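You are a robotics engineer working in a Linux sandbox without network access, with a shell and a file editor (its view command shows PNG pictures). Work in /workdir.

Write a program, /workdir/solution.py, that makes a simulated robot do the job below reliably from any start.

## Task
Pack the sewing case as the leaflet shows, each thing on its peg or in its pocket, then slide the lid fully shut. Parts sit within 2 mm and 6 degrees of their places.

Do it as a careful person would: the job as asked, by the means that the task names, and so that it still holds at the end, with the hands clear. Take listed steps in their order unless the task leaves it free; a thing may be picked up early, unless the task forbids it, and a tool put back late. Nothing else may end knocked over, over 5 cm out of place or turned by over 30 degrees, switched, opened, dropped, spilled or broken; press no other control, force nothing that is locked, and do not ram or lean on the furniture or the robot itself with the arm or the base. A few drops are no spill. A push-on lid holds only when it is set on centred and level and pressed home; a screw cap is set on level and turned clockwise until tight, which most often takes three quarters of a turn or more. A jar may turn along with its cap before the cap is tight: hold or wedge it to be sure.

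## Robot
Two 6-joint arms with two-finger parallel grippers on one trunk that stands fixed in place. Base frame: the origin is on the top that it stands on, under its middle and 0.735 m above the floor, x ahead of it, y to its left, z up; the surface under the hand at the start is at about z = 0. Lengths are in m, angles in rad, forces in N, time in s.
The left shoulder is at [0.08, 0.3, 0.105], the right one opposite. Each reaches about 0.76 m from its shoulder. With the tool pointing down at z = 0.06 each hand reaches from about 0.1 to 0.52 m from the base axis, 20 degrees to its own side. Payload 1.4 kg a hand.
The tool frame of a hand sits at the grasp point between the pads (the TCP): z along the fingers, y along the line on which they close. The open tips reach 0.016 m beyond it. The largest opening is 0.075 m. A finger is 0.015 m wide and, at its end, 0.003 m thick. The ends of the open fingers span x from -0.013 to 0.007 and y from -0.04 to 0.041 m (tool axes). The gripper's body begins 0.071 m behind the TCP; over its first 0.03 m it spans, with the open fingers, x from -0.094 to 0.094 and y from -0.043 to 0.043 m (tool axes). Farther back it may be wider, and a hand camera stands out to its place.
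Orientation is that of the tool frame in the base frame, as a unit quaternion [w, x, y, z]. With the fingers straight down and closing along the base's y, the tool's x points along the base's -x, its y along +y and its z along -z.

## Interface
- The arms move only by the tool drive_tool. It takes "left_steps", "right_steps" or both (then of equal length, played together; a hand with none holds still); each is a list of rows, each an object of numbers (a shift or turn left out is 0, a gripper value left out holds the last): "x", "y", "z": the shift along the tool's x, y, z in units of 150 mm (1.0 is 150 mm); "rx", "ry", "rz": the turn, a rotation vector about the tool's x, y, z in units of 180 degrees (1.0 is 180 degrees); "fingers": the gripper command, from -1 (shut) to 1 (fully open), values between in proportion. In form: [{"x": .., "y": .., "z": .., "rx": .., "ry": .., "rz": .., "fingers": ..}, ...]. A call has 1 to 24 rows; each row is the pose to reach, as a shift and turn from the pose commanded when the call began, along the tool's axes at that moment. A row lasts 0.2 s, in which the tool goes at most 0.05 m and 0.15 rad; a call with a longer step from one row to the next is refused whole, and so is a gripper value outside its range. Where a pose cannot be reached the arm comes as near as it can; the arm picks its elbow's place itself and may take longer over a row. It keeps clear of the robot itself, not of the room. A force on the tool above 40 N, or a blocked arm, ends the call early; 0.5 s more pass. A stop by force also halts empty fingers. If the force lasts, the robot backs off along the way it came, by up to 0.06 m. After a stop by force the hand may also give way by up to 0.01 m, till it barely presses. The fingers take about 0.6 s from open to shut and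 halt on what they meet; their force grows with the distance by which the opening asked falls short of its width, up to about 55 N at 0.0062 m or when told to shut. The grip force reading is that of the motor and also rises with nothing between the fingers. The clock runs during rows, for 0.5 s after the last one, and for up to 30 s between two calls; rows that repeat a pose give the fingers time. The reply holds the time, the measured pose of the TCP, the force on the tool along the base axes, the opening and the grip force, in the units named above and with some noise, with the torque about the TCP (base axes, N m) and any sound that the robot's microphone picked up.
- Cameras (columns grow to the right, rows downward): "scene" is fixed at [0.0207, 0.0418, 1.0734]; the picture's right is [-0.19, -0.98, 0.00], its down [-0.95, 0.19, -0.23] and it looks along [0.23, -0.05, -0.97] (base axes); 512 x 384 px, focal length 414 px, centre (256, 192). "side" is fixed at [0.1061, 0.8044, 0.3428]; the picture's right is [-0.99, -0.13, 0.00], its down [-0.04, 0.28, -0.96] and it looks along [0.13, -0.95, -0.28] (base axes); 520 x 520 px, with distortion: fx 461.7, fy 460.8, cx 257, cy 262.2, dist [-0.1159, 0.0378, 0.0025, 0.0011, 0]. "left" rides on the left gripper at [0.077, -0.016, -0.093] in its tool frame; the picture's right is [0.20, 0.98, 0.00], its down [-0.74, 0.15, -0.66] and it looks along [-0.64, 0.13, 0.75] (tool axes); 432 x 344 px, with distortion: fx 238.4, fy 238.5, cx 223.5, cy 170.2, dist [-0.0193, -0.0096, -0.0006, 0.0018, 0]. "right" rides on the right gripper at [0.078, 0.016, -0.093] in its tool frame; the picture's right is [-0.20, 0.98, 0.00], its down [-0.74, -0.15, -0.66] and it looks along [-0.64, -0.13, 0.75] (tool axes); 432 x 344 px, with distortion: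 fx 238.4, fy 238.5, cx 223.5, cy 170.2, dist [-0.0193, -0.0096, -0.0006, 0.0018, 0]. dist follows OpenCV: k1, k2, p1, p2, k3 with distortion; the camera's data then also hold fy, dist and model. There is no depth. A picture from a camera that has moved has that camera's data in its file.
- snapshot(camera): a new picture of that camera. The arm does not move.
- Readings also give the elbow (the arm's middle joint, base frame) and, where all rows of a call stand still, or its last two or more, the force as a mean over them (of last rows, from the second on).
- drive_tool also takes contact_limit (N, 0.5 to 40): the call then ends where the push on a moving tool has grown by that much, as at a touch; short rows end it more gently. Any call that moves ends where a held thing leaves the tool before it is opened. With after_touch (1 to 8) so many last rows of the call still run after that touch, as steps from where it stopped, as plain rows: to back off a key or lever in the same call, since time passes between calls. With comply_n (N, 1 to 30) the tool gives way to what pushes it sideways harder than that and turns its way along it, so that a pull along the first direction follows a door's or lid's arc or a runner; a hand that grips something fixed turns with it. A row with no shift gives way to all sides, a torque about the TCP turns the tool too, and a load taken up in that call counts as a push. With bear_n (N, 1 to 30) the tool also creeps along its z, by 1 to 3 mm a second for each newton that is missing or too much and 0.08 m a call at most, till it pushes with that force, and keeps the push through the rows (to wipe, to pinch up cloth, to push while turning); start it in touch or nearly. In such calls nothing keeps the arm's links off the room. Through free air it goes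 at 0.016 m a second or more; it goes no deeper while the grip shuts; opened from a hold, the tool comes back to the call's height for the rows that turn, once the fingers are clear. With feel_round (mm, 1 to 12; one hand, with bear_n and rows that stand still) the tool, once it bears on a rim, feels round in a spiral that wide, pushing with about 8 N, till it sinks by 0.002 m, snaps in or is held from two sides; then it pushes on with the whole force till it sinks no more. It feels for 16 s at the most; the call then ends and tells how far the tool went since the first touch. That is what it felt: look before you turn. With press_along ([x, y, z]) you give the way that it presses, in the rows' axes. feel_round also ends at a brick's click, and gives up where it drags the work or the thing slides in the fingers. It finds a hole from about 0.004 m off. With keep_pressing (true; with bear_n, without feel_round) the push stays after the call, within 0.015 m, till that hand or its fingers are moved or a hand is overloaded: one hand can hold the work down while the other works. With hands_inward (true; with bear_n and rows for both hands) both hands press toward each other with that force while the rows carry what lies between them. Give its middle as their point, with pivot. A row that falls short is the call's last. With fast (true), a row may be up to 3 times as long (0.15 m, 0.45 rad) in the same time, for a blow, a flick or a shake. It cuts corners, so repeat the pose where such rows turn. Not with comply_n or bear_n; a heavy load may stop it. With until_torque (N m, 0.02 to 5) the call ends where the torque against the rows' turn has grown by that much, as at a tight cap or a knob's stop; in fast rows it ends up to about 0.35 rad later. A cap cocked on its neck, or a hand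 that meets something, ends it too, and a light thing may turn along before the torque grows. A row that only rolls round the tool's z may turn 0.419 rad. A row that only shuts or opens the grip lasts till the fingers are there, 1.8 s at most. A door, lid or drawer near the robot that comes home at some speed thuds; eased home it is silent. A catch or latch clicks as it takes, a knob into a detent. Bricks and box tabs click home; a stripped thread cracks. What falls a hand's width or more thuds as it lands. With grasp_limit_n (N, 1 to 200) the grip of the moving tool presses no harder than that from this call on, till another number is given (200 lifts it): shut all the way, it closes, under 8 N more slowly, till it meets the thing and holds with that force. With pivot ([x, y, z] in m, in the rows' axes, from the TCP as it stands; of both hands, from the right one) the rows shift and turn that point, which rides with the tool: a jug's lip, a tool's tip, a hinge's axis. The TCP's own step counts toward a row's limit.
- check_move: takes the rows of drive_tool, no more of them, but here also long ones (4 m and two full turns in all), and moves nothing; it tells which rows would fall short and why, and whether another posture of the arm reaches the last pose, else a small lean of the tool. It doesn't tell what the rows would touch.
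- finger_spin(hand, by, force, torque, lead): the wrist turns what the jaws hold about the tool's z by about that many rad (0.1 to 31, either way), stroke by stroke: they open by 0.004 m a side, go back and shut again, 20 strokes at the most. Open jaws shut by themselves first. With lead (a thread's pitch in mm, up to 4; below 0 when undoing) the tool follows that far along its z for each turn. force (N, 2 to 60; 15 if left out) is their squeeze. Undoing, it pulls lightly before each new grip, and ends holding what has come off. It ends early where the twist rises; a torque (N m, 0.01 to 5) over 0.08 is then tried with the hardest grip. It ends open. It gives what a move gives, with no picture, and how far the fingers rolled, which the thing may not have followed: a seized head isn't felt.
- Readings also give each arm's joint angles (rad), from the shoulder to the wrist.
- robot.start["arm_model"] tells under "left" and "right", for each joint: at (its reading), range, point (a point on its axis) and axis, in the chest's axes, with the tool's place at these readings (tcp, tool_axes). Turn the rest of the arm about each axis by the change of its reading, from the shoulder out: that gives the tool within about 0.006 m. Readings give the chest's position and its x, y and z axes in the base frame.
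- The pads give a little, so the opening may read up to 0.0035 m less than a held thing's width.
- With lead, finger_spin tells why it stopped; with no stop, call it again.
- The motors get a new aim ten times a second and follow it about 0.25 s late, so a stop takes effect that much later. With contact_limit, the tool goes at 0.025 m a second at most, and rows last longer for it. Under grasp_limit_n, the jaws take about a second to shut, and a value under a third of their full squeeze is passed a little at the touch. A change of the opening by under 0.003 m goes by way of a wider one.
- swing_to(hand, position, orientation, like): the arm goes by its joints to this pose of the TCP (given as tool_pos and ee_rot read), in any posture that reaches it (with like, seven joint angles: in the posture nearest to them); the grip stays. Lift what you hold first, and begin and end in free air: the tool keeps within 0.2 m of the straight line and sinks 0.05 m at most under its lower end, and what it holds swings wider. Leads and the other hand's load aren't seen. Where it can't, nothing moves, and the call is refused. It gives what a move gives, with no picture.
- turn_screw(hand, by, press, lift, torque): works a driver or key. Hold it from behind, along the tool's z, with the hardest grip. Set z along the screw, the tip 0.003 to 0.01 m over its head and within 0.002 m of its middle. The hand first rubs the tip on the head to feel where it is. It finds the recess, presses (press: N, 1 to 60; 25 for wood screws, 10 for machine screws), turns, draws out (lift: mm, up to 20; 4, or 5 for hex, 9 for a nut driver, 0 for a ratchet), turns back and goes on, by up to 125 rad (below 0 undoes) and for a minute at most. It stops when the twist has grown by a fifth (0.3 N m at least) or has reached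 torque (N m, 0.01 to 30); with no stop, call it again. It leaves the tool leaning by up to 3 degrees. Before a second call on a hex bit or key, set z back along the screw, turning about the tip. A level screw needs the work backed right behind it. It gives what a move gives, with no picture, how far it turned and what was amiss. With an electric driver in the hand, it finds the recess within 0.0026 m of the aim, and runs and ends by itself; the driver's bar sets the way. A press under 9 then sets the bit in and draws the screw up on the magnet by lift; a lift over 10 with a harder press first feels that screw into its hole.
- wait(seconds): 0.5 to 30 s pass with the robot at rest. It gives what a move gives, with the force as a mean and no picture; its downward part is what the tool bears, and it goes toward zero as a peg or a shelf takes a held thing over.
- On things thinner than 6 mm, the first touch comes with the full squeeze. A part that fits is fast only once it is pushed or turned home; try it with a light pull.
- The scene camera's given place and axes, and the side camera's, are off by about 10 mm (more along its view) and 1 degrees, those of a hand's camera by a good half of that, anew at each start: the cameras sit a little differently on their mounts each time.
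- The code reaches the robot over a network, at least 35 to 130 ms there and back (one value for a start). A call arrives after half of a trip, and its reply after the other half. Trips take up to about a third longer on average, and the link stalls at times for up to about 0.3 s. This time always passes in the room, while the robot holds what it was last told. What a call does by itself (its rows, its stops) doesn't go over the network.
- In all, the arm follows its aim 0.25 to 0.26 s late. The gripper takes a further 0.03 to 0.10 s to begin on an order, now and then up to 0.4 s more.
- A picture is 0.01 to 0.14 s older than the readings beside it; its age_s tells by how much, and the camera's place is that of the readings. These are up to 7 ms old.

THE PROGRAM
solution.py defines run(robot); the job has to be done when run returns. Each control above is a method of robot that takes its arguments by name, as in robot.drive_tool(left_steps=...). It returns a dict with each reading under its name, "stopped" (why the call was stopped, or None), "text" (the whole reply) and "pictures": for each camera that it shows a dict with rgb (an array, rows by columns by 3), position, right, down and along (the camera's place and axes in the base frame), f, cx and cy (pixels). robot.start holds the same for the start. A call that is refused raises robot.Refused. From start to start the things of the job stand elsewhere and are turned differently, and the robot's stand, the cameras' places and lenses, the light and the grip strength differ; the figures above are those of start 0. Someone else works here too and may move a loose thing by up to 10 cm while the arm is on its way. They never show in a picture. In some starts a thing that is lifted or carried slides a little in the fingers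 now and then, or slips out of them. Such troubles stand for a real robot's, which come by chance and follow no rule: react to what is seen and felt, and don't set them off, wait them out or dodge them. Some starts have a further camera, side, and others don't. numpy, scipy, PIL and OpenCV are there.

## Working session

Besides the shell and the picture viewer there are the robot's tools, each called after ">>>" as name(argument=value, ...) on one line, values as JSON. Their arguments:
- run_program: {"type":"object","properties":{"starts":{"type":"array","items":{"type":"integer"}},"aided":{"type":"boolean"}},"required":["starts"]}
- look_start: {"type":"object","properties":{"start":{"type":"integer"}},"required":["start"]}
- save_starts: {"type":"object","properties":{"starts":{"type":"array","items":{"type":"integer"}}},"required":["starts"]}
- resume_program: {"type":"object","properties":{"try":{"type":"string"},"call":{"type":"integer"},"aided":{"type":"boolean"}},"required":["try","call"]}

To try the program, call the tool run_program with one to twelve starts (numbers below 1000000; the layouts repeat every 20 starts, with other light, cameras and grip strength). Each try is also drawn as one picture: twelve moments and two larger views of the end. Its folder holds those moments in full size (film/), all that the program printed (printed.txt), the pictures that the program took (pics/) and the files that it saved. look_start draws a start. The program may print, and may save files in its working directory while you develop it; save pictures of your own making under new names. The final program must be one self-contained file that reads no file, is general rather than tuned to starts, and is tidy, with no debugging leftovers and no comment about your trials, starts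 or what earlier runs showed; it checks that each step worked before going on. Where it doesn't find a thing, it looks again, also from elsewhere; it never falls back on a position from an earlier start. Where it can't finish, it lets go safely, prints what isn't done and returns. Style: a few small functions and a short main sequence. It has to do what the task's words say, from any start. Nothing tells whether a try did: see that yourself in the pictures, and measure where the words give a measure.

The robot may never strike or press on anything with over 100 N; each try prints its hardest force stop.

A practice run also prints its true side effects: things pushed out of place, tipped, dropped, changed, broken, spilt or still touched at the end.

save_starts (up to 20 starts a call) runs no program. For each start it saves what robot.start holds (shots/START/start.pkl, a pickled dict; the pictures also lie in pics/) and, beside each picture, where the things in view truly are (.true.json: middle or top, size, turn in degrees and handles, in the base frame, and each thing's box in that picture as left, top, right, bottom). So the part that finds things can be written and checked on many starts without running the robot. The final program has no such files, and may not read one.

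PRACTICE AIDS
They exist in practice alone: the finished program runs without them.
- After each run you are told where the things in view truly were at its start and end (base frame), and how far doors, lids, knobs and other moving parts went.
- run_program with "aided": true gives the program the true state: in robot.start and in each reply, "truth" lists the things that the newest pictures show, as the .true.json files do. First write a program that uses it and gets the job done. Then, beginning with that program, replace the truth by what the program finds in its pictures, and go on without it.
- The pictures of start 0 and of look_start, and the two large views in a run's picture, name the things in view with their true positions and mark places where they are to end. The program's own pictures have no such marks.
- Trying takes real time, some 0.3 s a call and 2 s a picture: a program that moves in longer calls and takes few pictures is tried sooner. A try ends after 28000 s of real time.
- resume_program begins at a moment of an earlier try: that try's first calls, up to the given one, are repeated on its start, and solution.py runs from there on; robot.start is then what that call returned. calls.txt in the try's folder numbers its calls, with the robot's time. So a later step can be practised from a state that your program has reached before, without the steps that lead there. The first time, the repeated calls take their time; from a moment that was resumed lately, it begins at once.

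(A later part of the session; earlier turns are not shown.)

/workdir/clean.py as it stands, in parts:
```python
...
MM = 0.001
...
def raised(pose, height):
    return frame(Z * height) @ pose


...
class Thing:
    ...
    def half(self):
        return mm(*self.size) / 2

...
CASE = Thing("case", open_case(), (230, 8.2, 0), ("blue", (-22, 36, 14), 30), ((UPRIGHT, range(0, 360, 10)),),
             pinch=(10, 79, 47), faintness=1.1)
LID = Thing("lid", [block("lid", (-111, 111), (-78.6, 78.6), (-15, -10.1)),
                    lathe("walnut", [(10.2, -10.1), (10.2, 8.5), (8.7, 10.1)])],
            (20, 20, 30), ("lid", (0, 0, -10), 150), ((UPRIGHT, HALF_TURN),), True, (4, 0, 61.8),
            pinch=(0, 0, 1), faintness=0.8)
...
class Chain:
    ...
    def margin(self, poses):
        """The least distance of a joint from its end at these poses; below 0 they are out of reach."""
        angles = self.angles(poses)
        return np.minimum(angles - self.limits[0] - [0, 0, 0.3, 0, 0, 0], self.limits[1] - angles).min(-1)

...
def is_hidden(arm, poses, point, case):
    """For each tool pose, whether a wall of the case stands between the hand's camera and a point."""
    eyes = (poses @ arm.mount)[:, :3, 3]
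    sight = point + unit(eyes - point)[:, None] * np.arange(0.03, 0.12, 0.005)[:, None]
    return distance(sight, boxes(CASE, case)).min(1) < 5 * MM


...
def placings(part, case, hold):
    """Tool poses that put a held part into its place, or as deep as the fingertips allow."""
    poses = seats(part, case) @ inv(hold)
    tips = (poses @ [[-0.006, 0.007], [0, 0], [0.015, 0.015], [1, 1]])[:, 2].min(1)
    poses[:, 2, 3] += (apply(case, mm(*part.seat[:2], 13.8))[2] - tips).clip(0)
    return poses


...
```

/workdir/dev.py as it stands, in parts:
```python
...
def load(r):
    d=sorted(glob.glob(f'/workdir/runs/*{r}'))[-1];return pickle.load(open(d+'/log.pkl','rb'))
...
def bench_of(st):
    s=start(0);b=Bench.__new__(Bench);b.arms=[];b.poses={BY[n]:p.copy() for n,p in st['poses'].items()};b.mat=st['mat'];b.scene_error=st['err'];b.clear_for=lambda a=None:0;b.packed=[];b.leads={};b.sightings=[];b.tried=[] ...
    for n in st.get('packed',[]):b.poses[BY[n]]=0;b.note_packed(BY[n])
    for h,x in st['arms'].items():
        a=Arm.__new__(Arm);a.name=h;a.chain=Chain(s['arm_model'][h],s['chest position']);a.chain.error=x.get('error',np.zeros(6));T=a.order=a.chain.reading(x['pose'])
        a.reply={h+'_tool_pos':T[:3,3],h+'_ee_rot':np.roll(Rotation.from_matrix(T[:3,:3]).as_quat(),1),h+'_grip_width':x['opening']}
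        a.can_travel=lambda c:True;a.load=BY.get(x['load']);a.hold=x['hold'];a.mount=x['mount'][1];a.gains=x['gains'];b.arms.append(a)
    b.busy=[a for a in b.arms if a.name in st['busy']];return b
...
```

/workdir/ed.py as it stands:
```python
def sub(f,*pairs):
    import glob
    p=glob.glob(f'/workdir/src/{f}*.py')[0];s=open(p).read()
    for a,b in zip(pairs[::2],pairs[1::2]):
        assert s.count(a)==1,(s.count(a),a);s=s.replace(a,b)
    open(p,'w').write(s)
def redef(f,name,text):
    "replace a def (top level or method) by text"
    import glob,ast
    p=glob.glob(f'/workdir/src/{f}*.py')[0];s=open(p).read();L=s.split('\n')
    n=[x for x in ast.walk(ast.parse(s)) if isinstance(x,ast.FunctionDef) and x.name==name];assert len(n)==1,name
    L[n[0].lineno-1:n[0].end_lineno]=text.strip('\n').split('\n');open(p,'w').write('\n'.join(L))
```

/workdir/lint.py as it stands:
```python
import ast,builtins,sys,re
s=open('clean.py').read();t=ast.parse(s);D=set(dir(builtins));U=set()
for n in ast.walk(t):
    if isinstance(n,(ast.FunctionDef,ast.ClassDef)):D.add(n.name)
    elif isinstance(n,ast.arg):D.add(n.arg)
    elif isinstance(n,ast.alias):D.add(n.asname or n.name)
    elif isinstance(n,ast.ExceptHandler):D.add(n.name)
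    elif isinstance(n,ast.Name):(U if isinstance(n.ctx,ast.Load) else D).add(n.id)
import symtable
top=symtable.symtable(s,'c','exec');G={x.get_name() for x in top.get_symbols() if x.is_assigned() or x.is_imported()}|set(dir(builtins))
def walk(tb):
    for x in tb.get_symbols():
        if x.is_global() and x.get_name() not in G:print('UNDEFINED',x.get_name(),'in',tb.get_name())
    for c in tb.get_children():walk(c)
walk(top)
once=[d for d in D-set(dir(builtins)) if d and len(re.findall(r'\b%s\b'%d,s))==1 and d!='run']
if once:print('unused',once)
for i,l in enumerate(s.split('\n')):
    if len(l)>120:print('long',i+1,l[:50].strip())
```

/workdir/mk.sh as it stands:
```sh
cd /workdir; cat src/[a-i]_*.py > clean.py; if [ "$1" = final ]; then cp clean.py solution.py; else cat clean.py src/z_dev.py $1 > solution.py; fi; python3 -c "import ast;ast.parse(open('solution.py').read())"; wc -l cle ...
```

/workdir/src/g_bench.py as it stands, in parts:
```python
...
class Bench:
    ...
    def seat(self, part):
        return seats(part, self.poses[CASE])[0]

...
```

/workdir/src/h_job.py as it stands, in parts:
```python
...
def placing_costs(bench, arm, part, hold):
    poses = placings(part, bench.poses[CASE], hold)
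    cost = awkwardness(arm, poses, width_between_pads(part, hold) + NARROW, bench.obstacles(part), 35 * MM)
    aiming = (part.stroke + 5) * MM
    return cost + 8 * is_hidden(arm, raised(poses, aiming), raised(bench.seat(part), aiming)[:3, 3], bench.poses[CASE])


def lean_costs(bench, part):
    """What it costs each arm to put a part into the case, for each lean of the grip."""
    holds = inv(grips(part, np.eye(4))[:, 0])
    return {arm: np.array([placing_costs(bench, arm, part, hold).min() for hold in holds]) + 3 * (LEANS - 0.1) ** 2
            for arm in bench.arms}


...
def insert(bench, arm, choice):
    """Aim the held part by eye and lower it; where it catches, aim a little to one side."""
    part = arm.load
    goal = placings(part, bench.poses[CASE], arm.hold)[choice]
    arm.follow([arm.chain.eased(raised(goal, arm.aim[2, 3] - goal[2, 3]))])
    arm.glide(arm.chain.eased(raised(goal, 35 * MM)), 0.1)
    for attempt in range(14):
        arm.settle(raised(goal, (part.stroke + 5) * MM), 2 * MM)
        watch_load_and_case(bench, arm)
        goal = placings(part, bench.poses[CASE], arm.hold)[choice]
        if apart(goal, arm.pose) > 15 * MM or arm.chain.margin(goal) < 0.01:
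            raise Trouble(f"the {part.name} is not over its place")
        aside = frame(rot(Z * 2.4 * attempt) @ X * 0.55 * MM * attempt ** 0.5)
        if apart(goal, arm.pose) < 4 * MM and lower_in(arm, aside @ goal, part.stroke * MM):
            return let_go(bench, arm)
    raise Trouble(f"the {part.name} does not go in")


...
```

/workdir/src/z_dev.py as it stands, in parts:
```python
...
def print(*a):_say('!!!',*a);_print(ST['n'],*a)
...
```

View /workdir/v/a.png

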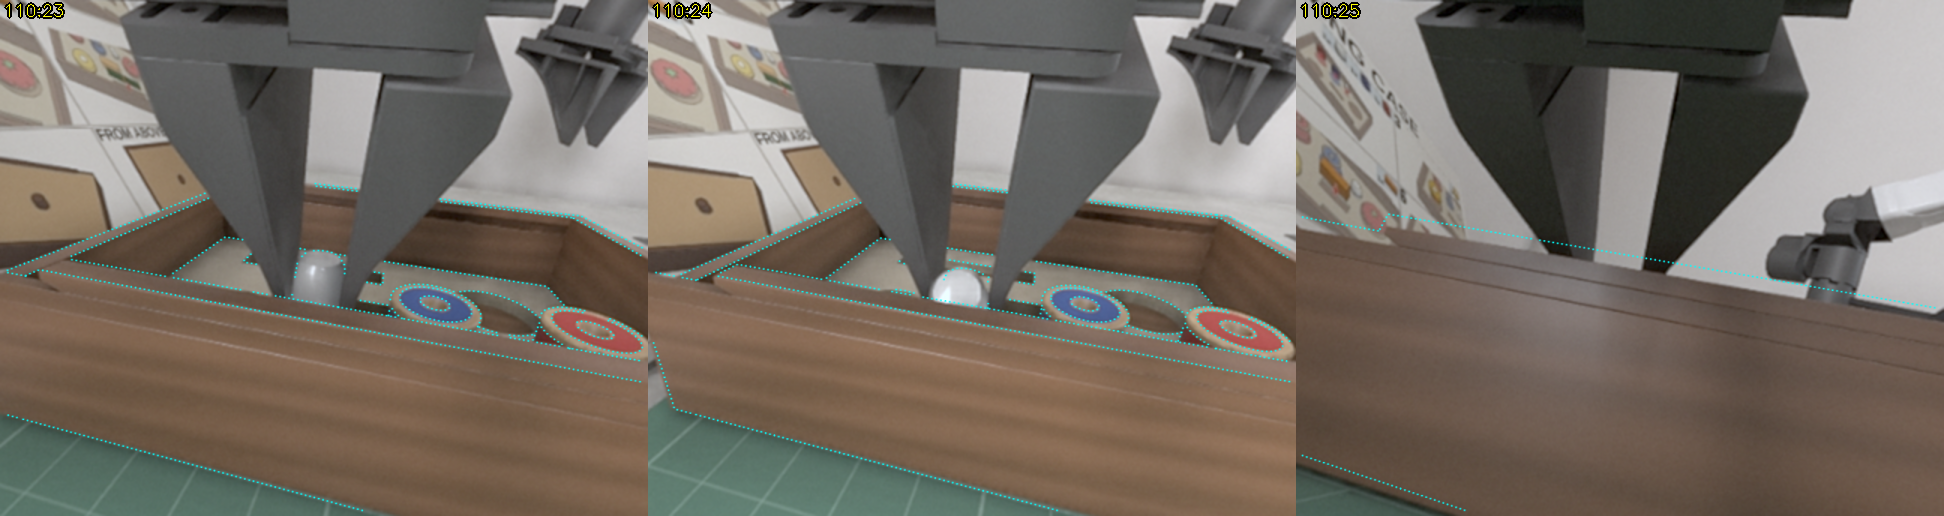

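```bash
cd /workdir && cat > t.py <<'E'
from dev import *
np.set_printoptions(precision=1,suppress=True,linewidth=200)
L=load('031_start110')['log']
for i in (21,22,23,24):
    b=bench_of(L[i]['after']);a=b.arms[0];p=a.load
    c=placing_costs(b,a,p,a.hold);print(i,c,np.min(list(lean_costs(b,p).values())))
    P=placings(p,b.poses[CASE],a.hold)
    for d in (0,6,12):print('  ',is_hidden(a,raised(P,.021),raised(b.seat(p),.021-d*MM)[:3,3],b.poses[CASE])*1)
print(lean_costs(b,p).values())
E
python3 t.py; grep -h -A2 "took thimble" runs/03[01]*/trace.txt runs/027*/trace.txt | grep -E "took|held" | paste - - | cut -c1-140
```

```text
21 [11.   4.9  2.9  3.1  2.7  inf  inf  inf  inf  inf  inf  inf  inf  inf  inf  inf  inf  inf  8.6  4.2  1.4  4.9 10.4 15.8] 1.3275481918976693
   [0 0 0 0 0 0 0 0 0 0 0 0 0 0 0 0 0 0 0 0 0 0 0 0]
   [0 0 0 0 0 0 0 0 0 0 0 0 0 0 0 0 0 0 1 1 1 1 0 0]
   [0 0 0 0 0 0 0 0 0 0 0 0 0 0 0 0 0 1 1 1 1 1 1 0]
22 [14.1  4.3  1.4  1.9  5.   inf  inf  inf  inf  inf  inf  inf  inf  inf  inf  inf  inf  inf 15.   5.6  1.8  8.4 14.1 14.1] 1.3271541021806166
   [0 0 0 0 0 0 0 0 0 0 0 0 0 0 0 0 0 0 0 0 0 0 0 0]
   [0 0 0 0 0 0 0 0 0 0 0 0 0 0 0 0 0 0 1 1 1 1 0 0]
   [0 0 0 0 0 0 0 0 0 0 0 0 0 0 0 0 0 1 1 1 1 1 1 0]
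23 [ inf  4.8  1.5  2.8 10.   inf  inf  inf  inf  inf  inf  inf  inf  inf  inf  inf  inf  inf  9.3  8.7  3.4  8.7  8.7  inf] 1.3276529761256712
   [0 0 0 0 0 0 0 0 0 0 0 0 0 0 0 0 0 0 0 0 0 0 0 0]
   [0 0 0 0 0 0 0 0 0 0 0 0 0 0 0 0 0 0 1 1 1 1 0 0]
   [0 0 0 0 0 0 0 0 0 0 0 0 0 0 0 0 0 1 1 1 1 1 1 0]
24 [inf inf inf inf inf inf inf inf inf inf inf inf inf inf inf inf inf inf inf inf inf inf inf inf] 1.327108694767235
   [1 0 1 0 0 0 0 1 1 0 0 1 1 1 1 1 1 1 1 1 1 1 1 1]
   [1 0 1 0 0 0 0 1 1 0 0 1 1 1 1 1 1 1 1 1 1 1 1 1]
   [1 0 1 0 0 0 0 1 1 0 0 1 1 1 1 1 1 1 1 1 1 1 1 1]
dict_values([array([10.1,  1.9,  1.5,  1.9, 11.4,  9.5,  inf,  inf,  inf]), array([ 1.7,  1.3,  1.5,  4. , 20.8,  2.4,  2.8,  inf,  inf])])
107  took thimble w 17.9 [ 0.9 -0.   9.6] axis [-29.7  -0. ]	109   held 0.69 [ 1.  -0.1  7.3] axis [-31.1  -0. ]
129  took thimble w 17.4 [ 0.6 -0.  11.7] axis [-19.7  -0. ]	131   held 0.66 [-0.9  0.1 10.4] axis [-22.6  -0.1]
101  took thimble w 17.5 [ 0.4 -0.  11.2] axis [-10.  -0.]	103   held 0.72 [-0.3  0.1  9. ] axis [-11.1   0.2]
153  took thimble w 17.6 [-0.3  0.  11.2] axis [-9.8  0. ]	155   held 0.63 [ 0.1 -0.1 11.8] axis [-10.9  -0.2]
101  took thimble w 18.0 [-0.4  0.  12.2] axis [-10.  -0.]	103   held 0.72 [ 1.8  0.  12.7] axis [-13.4  -0.3]
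102  took thimble w 16.8 [ 1.2  0.  11.8] axis [-10.4  -0. ]	104   held 0.77 [-0.   0.1 13. ] axis [-12.3   0.3]
116  took thimble w 16.5 [ 0.8  0.  10.3] axis [52.4 -0. ]	118   held 0.33 [-6.5  0.5 22.3] axis [61.2  0.4]
139  took thimble w 18.2 [-0.2 -0.  12. ] axis [-9.8 -0. ]	141   held 0.66 [-0.3  0.1 10.6] axis [-13.3  -0.1]
272  took thimble w 16.9 [ 1.3 -0.  11.6] axis [-10.1  -0. ]	274   held 0.64 [ 2.2 -0.1 12.7] axis [-13.1  -0.3]
 96  took thimble w 18.6 [ 0.3  0.  11.9] axis [ 0.1 -0. ]	 98   held 0.73 [1.8 0.4 9.1] axis [-0.6  0.3]
 98  took thimble w 18.0 [ 1.3 -0.  10.5] axis [-20.   0.]	100   held 0.73 [0.  0.1 8.9] axis [-22.6  -0.2]
114  took thimble w 17.2 [ 0.4  0.  12.2] axis [-10.1  -0. ]	116   held 0.73 [-0.1 -0.  10.4] axis [-12.9  -0.5]
104  took thimble w 18.0 [ 0.2  0.  10.6] axis [-20.  -0.]	106   held 0.75 [ 0.7 -0.1  7.6] axis [-21.7  -0.1]
108  took thimble w 18.2 [-0.1 -0.  11.2] axis [-19.6   0. ]	110   held 0.60 [ 0.   0.1 10.8] axis [-23.1   0.3]
 95  took thimble w 18.2 [ 0.9  0.  13.1] axis [-10.7  -0. ]	 97   held 0.70 [ 1.   0.1 11.4] axis [-13.3  -0.1]
100  took thimble w 17.3 [ 1.4  0.  11.5] axis [-19.9  -0. ]	102   held 0.79 [-1.4  0.1 10.6] axis [-28.2  -0.3]
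164  took thimble w 18.2 [ 0.7  0.  10.9] axis [-20.   0.]	166   held 0.70 [-1.   0.1 10.4] axis [-23.1   0.2]
151  took thimble w 17.2 [ 1.5  0.  11.2] axis [-19.9  -0. ]	153   held 0.82 [ 4.2 -0.1 12.3] axis [-20.7  -0.3]
105  took thimble w 17.6 [ 0.3 -0.  11.7] axis [-9.8  0. ]	107   held 0.65 [-0.1  0.4 10.8] axis [-11.9   0.2]
100  took thimble w 17.2 [ 0.2  0.  12.1] axis [-10.1  -0. ]	102   held 0.68 [ 0.3  0.1 11. ] axis [-12.3  -0.2]
101  took thimble w 18.4 [ 1.5 -0.  12. ] axis [-9.8  0. ]	103   held 0.89 [ 0.7 -0.1  9.2] axis [-12.5   0.1]
 97  took thimble w 17.9 [-0.4  0.  11.4] axis [-10.1  -0. ]	 99   held 0.68 [ 2.6 -0.4  7.5] axis [-10.4   0.7]
 95  took thimble w 17.3 [ 0.4 -0.  11.2] axis [-10.9   0. ]	 97   held 0.73 [ 2.1  0.1 11.2] axis [-12.8   0.6]
 96  took thimble w 17.1 [ 0.8 -0.  11.5] axis [-10.4   0. ]	 98   held 0.69 [ 3.2 -0.2 11.6] axis [-14.2  -0.3]
 98  took thimble w 18.5 [ 1.   0.  12.9] axis [-10.   0.]	100   held 0.78 [ 0.5  0.1 10.1] axis [-12.1   0.5]
 97  took thimble w 18.9 [ 0.5 -0.  10.1] axis [-19.7   0. ]	 99   held 0.73 [-0.5  0.1  7.7] axis [-22.8   0.3]
 92  took thimble w 18.2 [ 1.7 -0.  12.3] axis [-10.4   0. ]	 94   held 0.63 [ 1.6  0.2 11.5] axis [-12.3   0.5]
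103  took thimble w 17.8 [ 1.7  0.  11.4] axis [-29.9   0. ]	105   held 0.57 [ 2.3 -0.   6.3] axis [-32.2  -0.2]
121  took thimble w 17.4 [ 0.3 -0.  11.7] axis [-19.8  -0. ]	123   held 0.62 [-1.   0.2 10.5] axis [-22.6  -0.1]
116  took thimble w 17.5 [ 0.2  0.  12.5] axis [-9.8  0. ]	118   held 0.69 [-0.3  0.2  9.3] axis [-11.4   0.3]
 93  took thimble w 18.0 [ 0.5 -0.  12.3] axis [-10.   0.]	 95   held 0.65 [ 0.7 -0.2  4.8] axis [-12.4  -0.8]
106  took thimble w 18.4 [-0.1  0.  12.3] axis [-9.2  0. ]	108   held 0.67 [-0.5  0.2 12.2] axis [-11.9  -0.2]
111  took thimble w 17.0 [ 0.2 -0.  11.9] axis [-10.   0.]	113   held 0.86 [-1.7 -0.1 11.3] axis [-12.   -0.6]
121  took thimble w 15.8 [-1.3  0.  11.5] axis [-52.1  -0. ]	123   held 0.46 [-0.  -0.4 13.9] axis [-53.2  -0.2]
140  took thimble w 18.2 [ 0.3 -0.  12.3] axis [-10.   0.]	142   held 0.71 [-0.6  0.1 10.6] axis [-12.5  -0.1]
111  took thimble w 17.8 [ 0.2 -0.  10.7] axis [-10.2  -0. ]	113   held 0.76 [0.6 0.  8.9] axis [-12.3  -0. ]
 96  took thimble w 17.3 [ 1.6  0.  11.1] axis [-29.7   0. ]	 98   held 0.76 [ 1.4 -0.  10.3] axis [-32.8   0.3]
 86  took thimble w 17.7 [ 1.  -0.  11.2] axis [-20.   0.]	 88   held 0.75 [1.4 0.  9.7] axis [-23.5  -0.1]
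```

```bash
cd /workdir && python3 - <<'E'
from ed import *
sub('h_','''    aiming = (part.stroke + 5) * MM
    return cost + 8 * is_hidden(arm, raised(poses, aiming), raised(bench.seat(part), aiming)[:3, 3], bench.poses[CASE])
''','''    aiming = (part.stroke + 5) * MM
    for weight, up in ((6, aiming), (3, aiming - part.half[2])):
        cost += weight * is_hidden(arm, raised(poses, aiming), raised(bench.seat(part), up)[:3, 3], bench.poses[CASE])
    return cost
''','or arm.chain.margin(goal) < 0.01:','or np.isinf(placing_costs(bench, arm, part, arm.hold)[choice]):')
E
sh mk.sh; awk '$1>=290' runs/031_start114/trace.txt | cut -c1-130 | grep -v -E "    (miss|at)| pic |settle" | head -70
```

```text
1664 clean.py
293   track case True 0.59 [ 411.9 -204.7    6.2] h-100 t0.5
293   seated wax True 0.88 [-0.1  0.1  0. ] h0 t0.4
296   track case True 0.64 [ 411.5 -206.     6.2] h-100 t0.1
296   seated wax True 0.91 [-0.1  0.2  0.1] h0 t0.4
296 ===== needle case cpu 121
296 cal [ 0.4  0.2 -0.3  0.5  0.3  2. ] [-1.   0.1  0.1  1.1  0.4  0.9] [ 411.8 -206.3    6.2] h-100 t0.0
297  grip right [249.9 -69.2  28.2] h-89 t0.0 open 32 cost 2.5
299   spot needle case True 0.79 [249.1 -70.9  15.9] h90 t3.4
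300  grip right [249.1 -70.9  30.4] h-90 t0.0 open 32 cost 2.5
304  took needle case w 15.4 [ 0.5  0.  14.3] axis [-0.2  0. ]
306   held 0.76 [ 1.6  0.2 11.2] axis [ 0.2 -1.7]
306   track case True 0.62 [ 412.2 -207.     6.6] h-100 t0.4
309   held 0.77 [ 2.   0.3 10.8] axis [-0.6 -1.3]
309   track case True 0.63 [ 412.2 -205.8    5.9] h-100 t0.6
313   held 0.62 [ 1.9  0.2 10.9] axis [ 0.4 -1.3]
322  lower_in True
327   track case True 0.65 [ 412.1 -204.4    6.1] h-100 t0.4
327   seated needle case True 0.57 [0.4 0.6 0.1] h-0 t0.1
330   track case True 0.60 [ 411.4 -204.2    5.7] h-100 t0.2
330   seated needle case True 0.48 [0.6 0.2 0.3] h-0 t0.3
330 ===== lid cpu 128
330 cal [ 0.4  0.3 -0.3  0.5  0.3  2. ] [-1.   0.1  0.   1.   0.4  0.9] [ 411.6 -204.1    5.7] h-100 t0.2
331  grip right [ 421.9 -442.3   30.7] h127 t20.0 open 36 cost 0.3
333   track lid True 0.62 [ 419.2 -447.9   21. ] h-8 t1.0
334  grip right [ 417.4 -445.5   30.5] h127 t20.0 open 36 cost 0.3
341  took lid w 20.8 [ 0.8  0.2 10.2] axis [-20.3  -0.4]
342 STOPPED stopped in row 5 (right hand): the held thing left the tool; the commanded pose is now the measured one
343 !!! Trying again: the right arm stopped: stopped in row 5 (right hand): the held thing left the tool; the commanded pose is no
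343 locate case
346   track case True 0.55 [ 412.2 -204.3    6.6] h-100 t0.1
346 locate lid
349   spot lid True 0.68 [ 412.9 -448.    21.4] h172 t0.6
349 cal [ 0.4  0.3 -0.3  0.5  0.3  2. ] [-1.   0.1  0.1  1.   0.4  0.9] [ 412.2 -204.3    6.5] h-100 t0.1
350  grip right [ 411.  -445.5   30.9] h127 t20.0 open 36 cost 1.8
352   track lid True 0.61 [ 414.3 -446.8   21.2] h172 t1.0
353  grip right [ 412.5 -444.3   30.6] h127 t20.0 open 36 cost 1.8
357  took lid w 21.0 [ 0.8 -0.   9.6] axis [-20.    0.4]
360   held 0.57 [ 0.9 -0.4  7.6] axis [-19.    0.5]
360    LID [211.2  -4.   26.3] [0.2 0.8 0.7] gap inf
362   held 0.56 [ 0.9 -0.3  7.7] axis [-19.    0.5]
362    LID [211.4  12.2  15.6] [3.4 1.6 0.2] gap inf
366   held 0.57 [ 0.9 -0.3  7.6] axis [-18.9  -0.1]
366   track case False 0.51 [ 410.7 -206.2    4.4] h-100 t0.5
366   spot case True 0.51 [ 410.3 -205.4    3.2] h-100 t0.6
366    LID [211.6  -3.1   1.8] [-0.1 -0.2 -1.1] gap inf
368   held 0.57 [ 0.8 -0.3  7.7] axis [-17.8  -1. ]
368   track case False 0.49 [ 410.3 -205.4    3.2] h-100 t0.6
368   spot case True 0.49 [ 410.6 -204.1    4.1] h-100 t0.5
368    LID [199.2  -1.    0.1] [0.2 0.5 0.3] gap inf
370   held 0.56 [ 0.8 -0.3  7.7] axis [-16.7  -1.7]
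370    LID [187.    0.6   1. ] [0.5 0.2 0.9] gap inf
372   held 0.54 [ 0.7 -0.3  7.9] axis [-14.2  -3.5]
372    LID [185.5   0.9   1. ] [0.5 0.1 1.1] gap inf
376   held 0.56 [ 0.7 -0.3  7.4] axis [-14.5  -1.5]
376    LID [207.6  12.5  14.8] [4.4 0.1 0.2] gap inf
380   held 0.58 [ 0.7 -0.3  7.4] axis [-14.5  -1.4]
380   track case False 0.51 [ 411.  -207.     4.6] h-100 t0.7
380   spot case True 0.51 [ 409.9 -206.     2.9] h-100 t0.9
380    LID [210.7  -2.6   1.9] [ 0.6 -0.3 -0.8] gap inf
382   held 0.57 [ 0.7 -0.3  7.6] axis [-13.  -2.]
382    LID [198.2   0.2   1.1] [0.9 0.3 0.9] gap inf
384   held 0.57 [ 0.6 -0.2  7.6] axis [-10.3  -2.8]
384    LID [196.    2.    4.6] [ 2.  -0.6  1.9] gap inf
388   held 0.57 [ 0.8 -0.3  7.7] axis [-10.6  -1.2]
388    LID [207.2  11.2  14.9] [4.  0.4 0.5] gap inf
392   held 0.58 [ 0.8 -0.2  7.7] axis [-10.7  -1.2]
392    LID [211.5  -2.5   3.1] [ 0.9 -0.6 -0.6] gap inf
394   held 0.58 [ 0.8 -0.2  7.7] axis [-10.   -1.7]
394    LID [196.1   0.7   1. ] [0.1 0.  1. ] gap inf
396   held 0.57 [ 0.9 -0.3  7.6] axis [-8.  -3.4]
```

```bash
cd /workdir && awk '$1>=362' runs/031_start114/trace.txt | cut -c1-130 | grep -E "miss|LID|!!!|shut"; for d in runs/03[01]*; do echo -n "${d#runs/} "; grep -c "LID" $d/trace.txt; done | paste - - - - - -
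```

```text
362    LID [211.4  12.2  15.6] [3.4 1.6 0.2] gap inf
363     miss [-0.5  0.3 -1.1] [-0.9 -0.1 -0.2] F [2.3, -0.7, -0.3]
366    LID [211.6  -3.1   1.8] [-0.1 -0.2 -1.1] gap inf
367     miss [7.2 0.5 7.3] [ 0.8 -0.5 -0.3] F [1.1, -3.7, 5.2]
368    LID [199.2  -1.    0.1] [0.2 0.5 0.3] gap inf
369     miss [8.1 1.2 4.7] [ 0.6 -0.6  0. ] F [1.2, -4.6, 3.6]
370    LID [187.    0.6   1. ] [0.5 0.2 0.9] gap inf
371     miss [17.9  1.7  8. ] [ 1.1 -2.7 -0.9] F [0.5, -6.6, 4.8]
372    LID [185.5   0.9   1. ] [0.5 0.1 1.1] gap inf
376    LID [207.6  12.5  14.8] [4.4 0.1 0.2] gap inf
377     miss [-1.2  2.  -0.9] [-0.3 -0.1 -0.4] F [2.7, -1.0, 0.1]
378     miss [-0.6 10.2  1. ] [ 1.5  0.2 -0.8] F [3.5, -0.7, 0.4]
380    LID [210.7  -2.6   1.9] [ 0.6 -0.3 -0.8] gap inf
381     miss [ 6.5 -2.2  4.9] [ 0.6 -0.4 -0.3] F [-1.6, -2.4, 2.1]
382    LID [198.2   0.2   1.1] [0.9 0.3 0.9] gap inf
383     miss [16.8  0.6  8.3] [ 1.3 -2.6 -0.5] F [-3.2, -5.9, 3.1]
384    LID [196.    2.    4.6] [ 2.  -0.6  1.9] gap inf
388    LID [207.2  11.2  14.9] [4.  0.4 0.5] gap inf
389     miss [-0.2  0.2 -3.2] [-1.1 -0.3 -0.1] F [3.2, 0.0, -0.6]
392    LID [211.5  -2.5   3.1] [ 0.9 -0.6 -0.6] gap inf
393     miss [5.6 0.1 4.7] [ 0.9 -0.8  0.3] F [-2.0, -0.6, 0.5]
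394    LID [196.1   0.7   1. ] [0.1 0.  1. ] gap inf
395     miss [16.3  3.5  8.8] [ 1.2 -2.3  0.3] F [0.8, -5.7, 4.0]
396    LID [193.6   3.    2. ] [ 0.9 -0.1  2.3] gap inf
401    LID [207.2  13.7  16. ] [ 4.7 -0.7  0.1] gap inf
402     miss [-0.6  3.6  1.1] [ 0.2 -0.  -0.3] F [2.5, -0.7, 1.8]
403     miss [-1.2  9.4  3.2] [ 1.7  0.5 -0.2] F [3.4, -0.6, 2.5]
405    LID [211.6  -1.9   1.8] [ 0.7 -0.4 -0.8] gap inf
406     miss [2.9 0.4 4.2] [ 0.7 -0.2  0.2] F [0.5, -0.9, 0.6]
407    LID [194.5  -0.1   0.7] [-0.1  0.1  0.5] gap inf
408     miss [15.7  3.2  8. ] [ 1.2 -2.1  0.7] F [1.3, -6.0, 6.2]
409    LID [191.1   2.8   1.6] [ 0.7 -0.2  2.1] gap inf
410     miss [18.6  4.6  9.9] [ 1.9 -2.7  1.2] F [2.2, -5.8, 4.2]
411    LID [189.7   2.4   4.2] [ 0.6 -1.8  1.8] gap inf
414    LID [206.9  11.8  14.7] [ 4.2 -1.1 -0.4] gap inf
415     miss [-0.4 -0.5 -4.2] [-0.6 -0.1 -0.3] F [5.0, -0.5, -0.8]
418    LID [212.3  -1.6   2.2] [ 0.8 -0.9 -0.6] gap inf
419     miss [6.5 0.4 4.3] [ 1.2 -0.8  0.4] F [-2.0, -1.5, -1.1]
420    LID [198.   -0.7   1.2] [-0.1 -0.4  0.2] gap inf
421     miss [16.4  3.7  8.7] [ 1.5 -2.2  1.1] F [2.2, -6.7, 5.4]
422    LID [193.7   2.8   1.3] [ 0.7 -0.4  2.1] gap inf
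423     miss [4.8 3.1 6.9] [ 1.4 -1.1  0.6] F [-1.6, -1.6, 1.0]
424    LID [177.    1.    1.8] [-0.  -0.8  0.9] gap 177.0
425     miss [10.5  1.7  8.3] [ 0.9 -0.9  1.1] F [0.7, -4.8, 4.0]
426    LID [166.2   1.6   2.3] [-0.4 -0.6  1.3] gap 166.2
437     miss [ 6.6 -1.   1.5] [ 0.4 -1.   0.2] F [-3.0, -2.1, -1.0]
438     miss [17.1 -1.6  1.7] [-0.1 -2.7  0. ] F [-2.8, -3.7, -1.8]
442  is_shut True 0.63 0.63 [ 0.3 -0.2  0.1] felt gap 0.0
030_start82 6	030_start83 6	030_start84 6	030_start85 6	030_start86 5	030_start87 6
030_start88 13	030_start89 6	030_start91 7	030_start92 6	030_start93 6	030_start94 7
031_start100 6	031_start101 6	031_start110 10	031_start114 25	031_start115 8	031_start116 7
031_start117 6	031_start95 6	031_start96 6	031_start97 11	031_start98 7	031_start99 6
```

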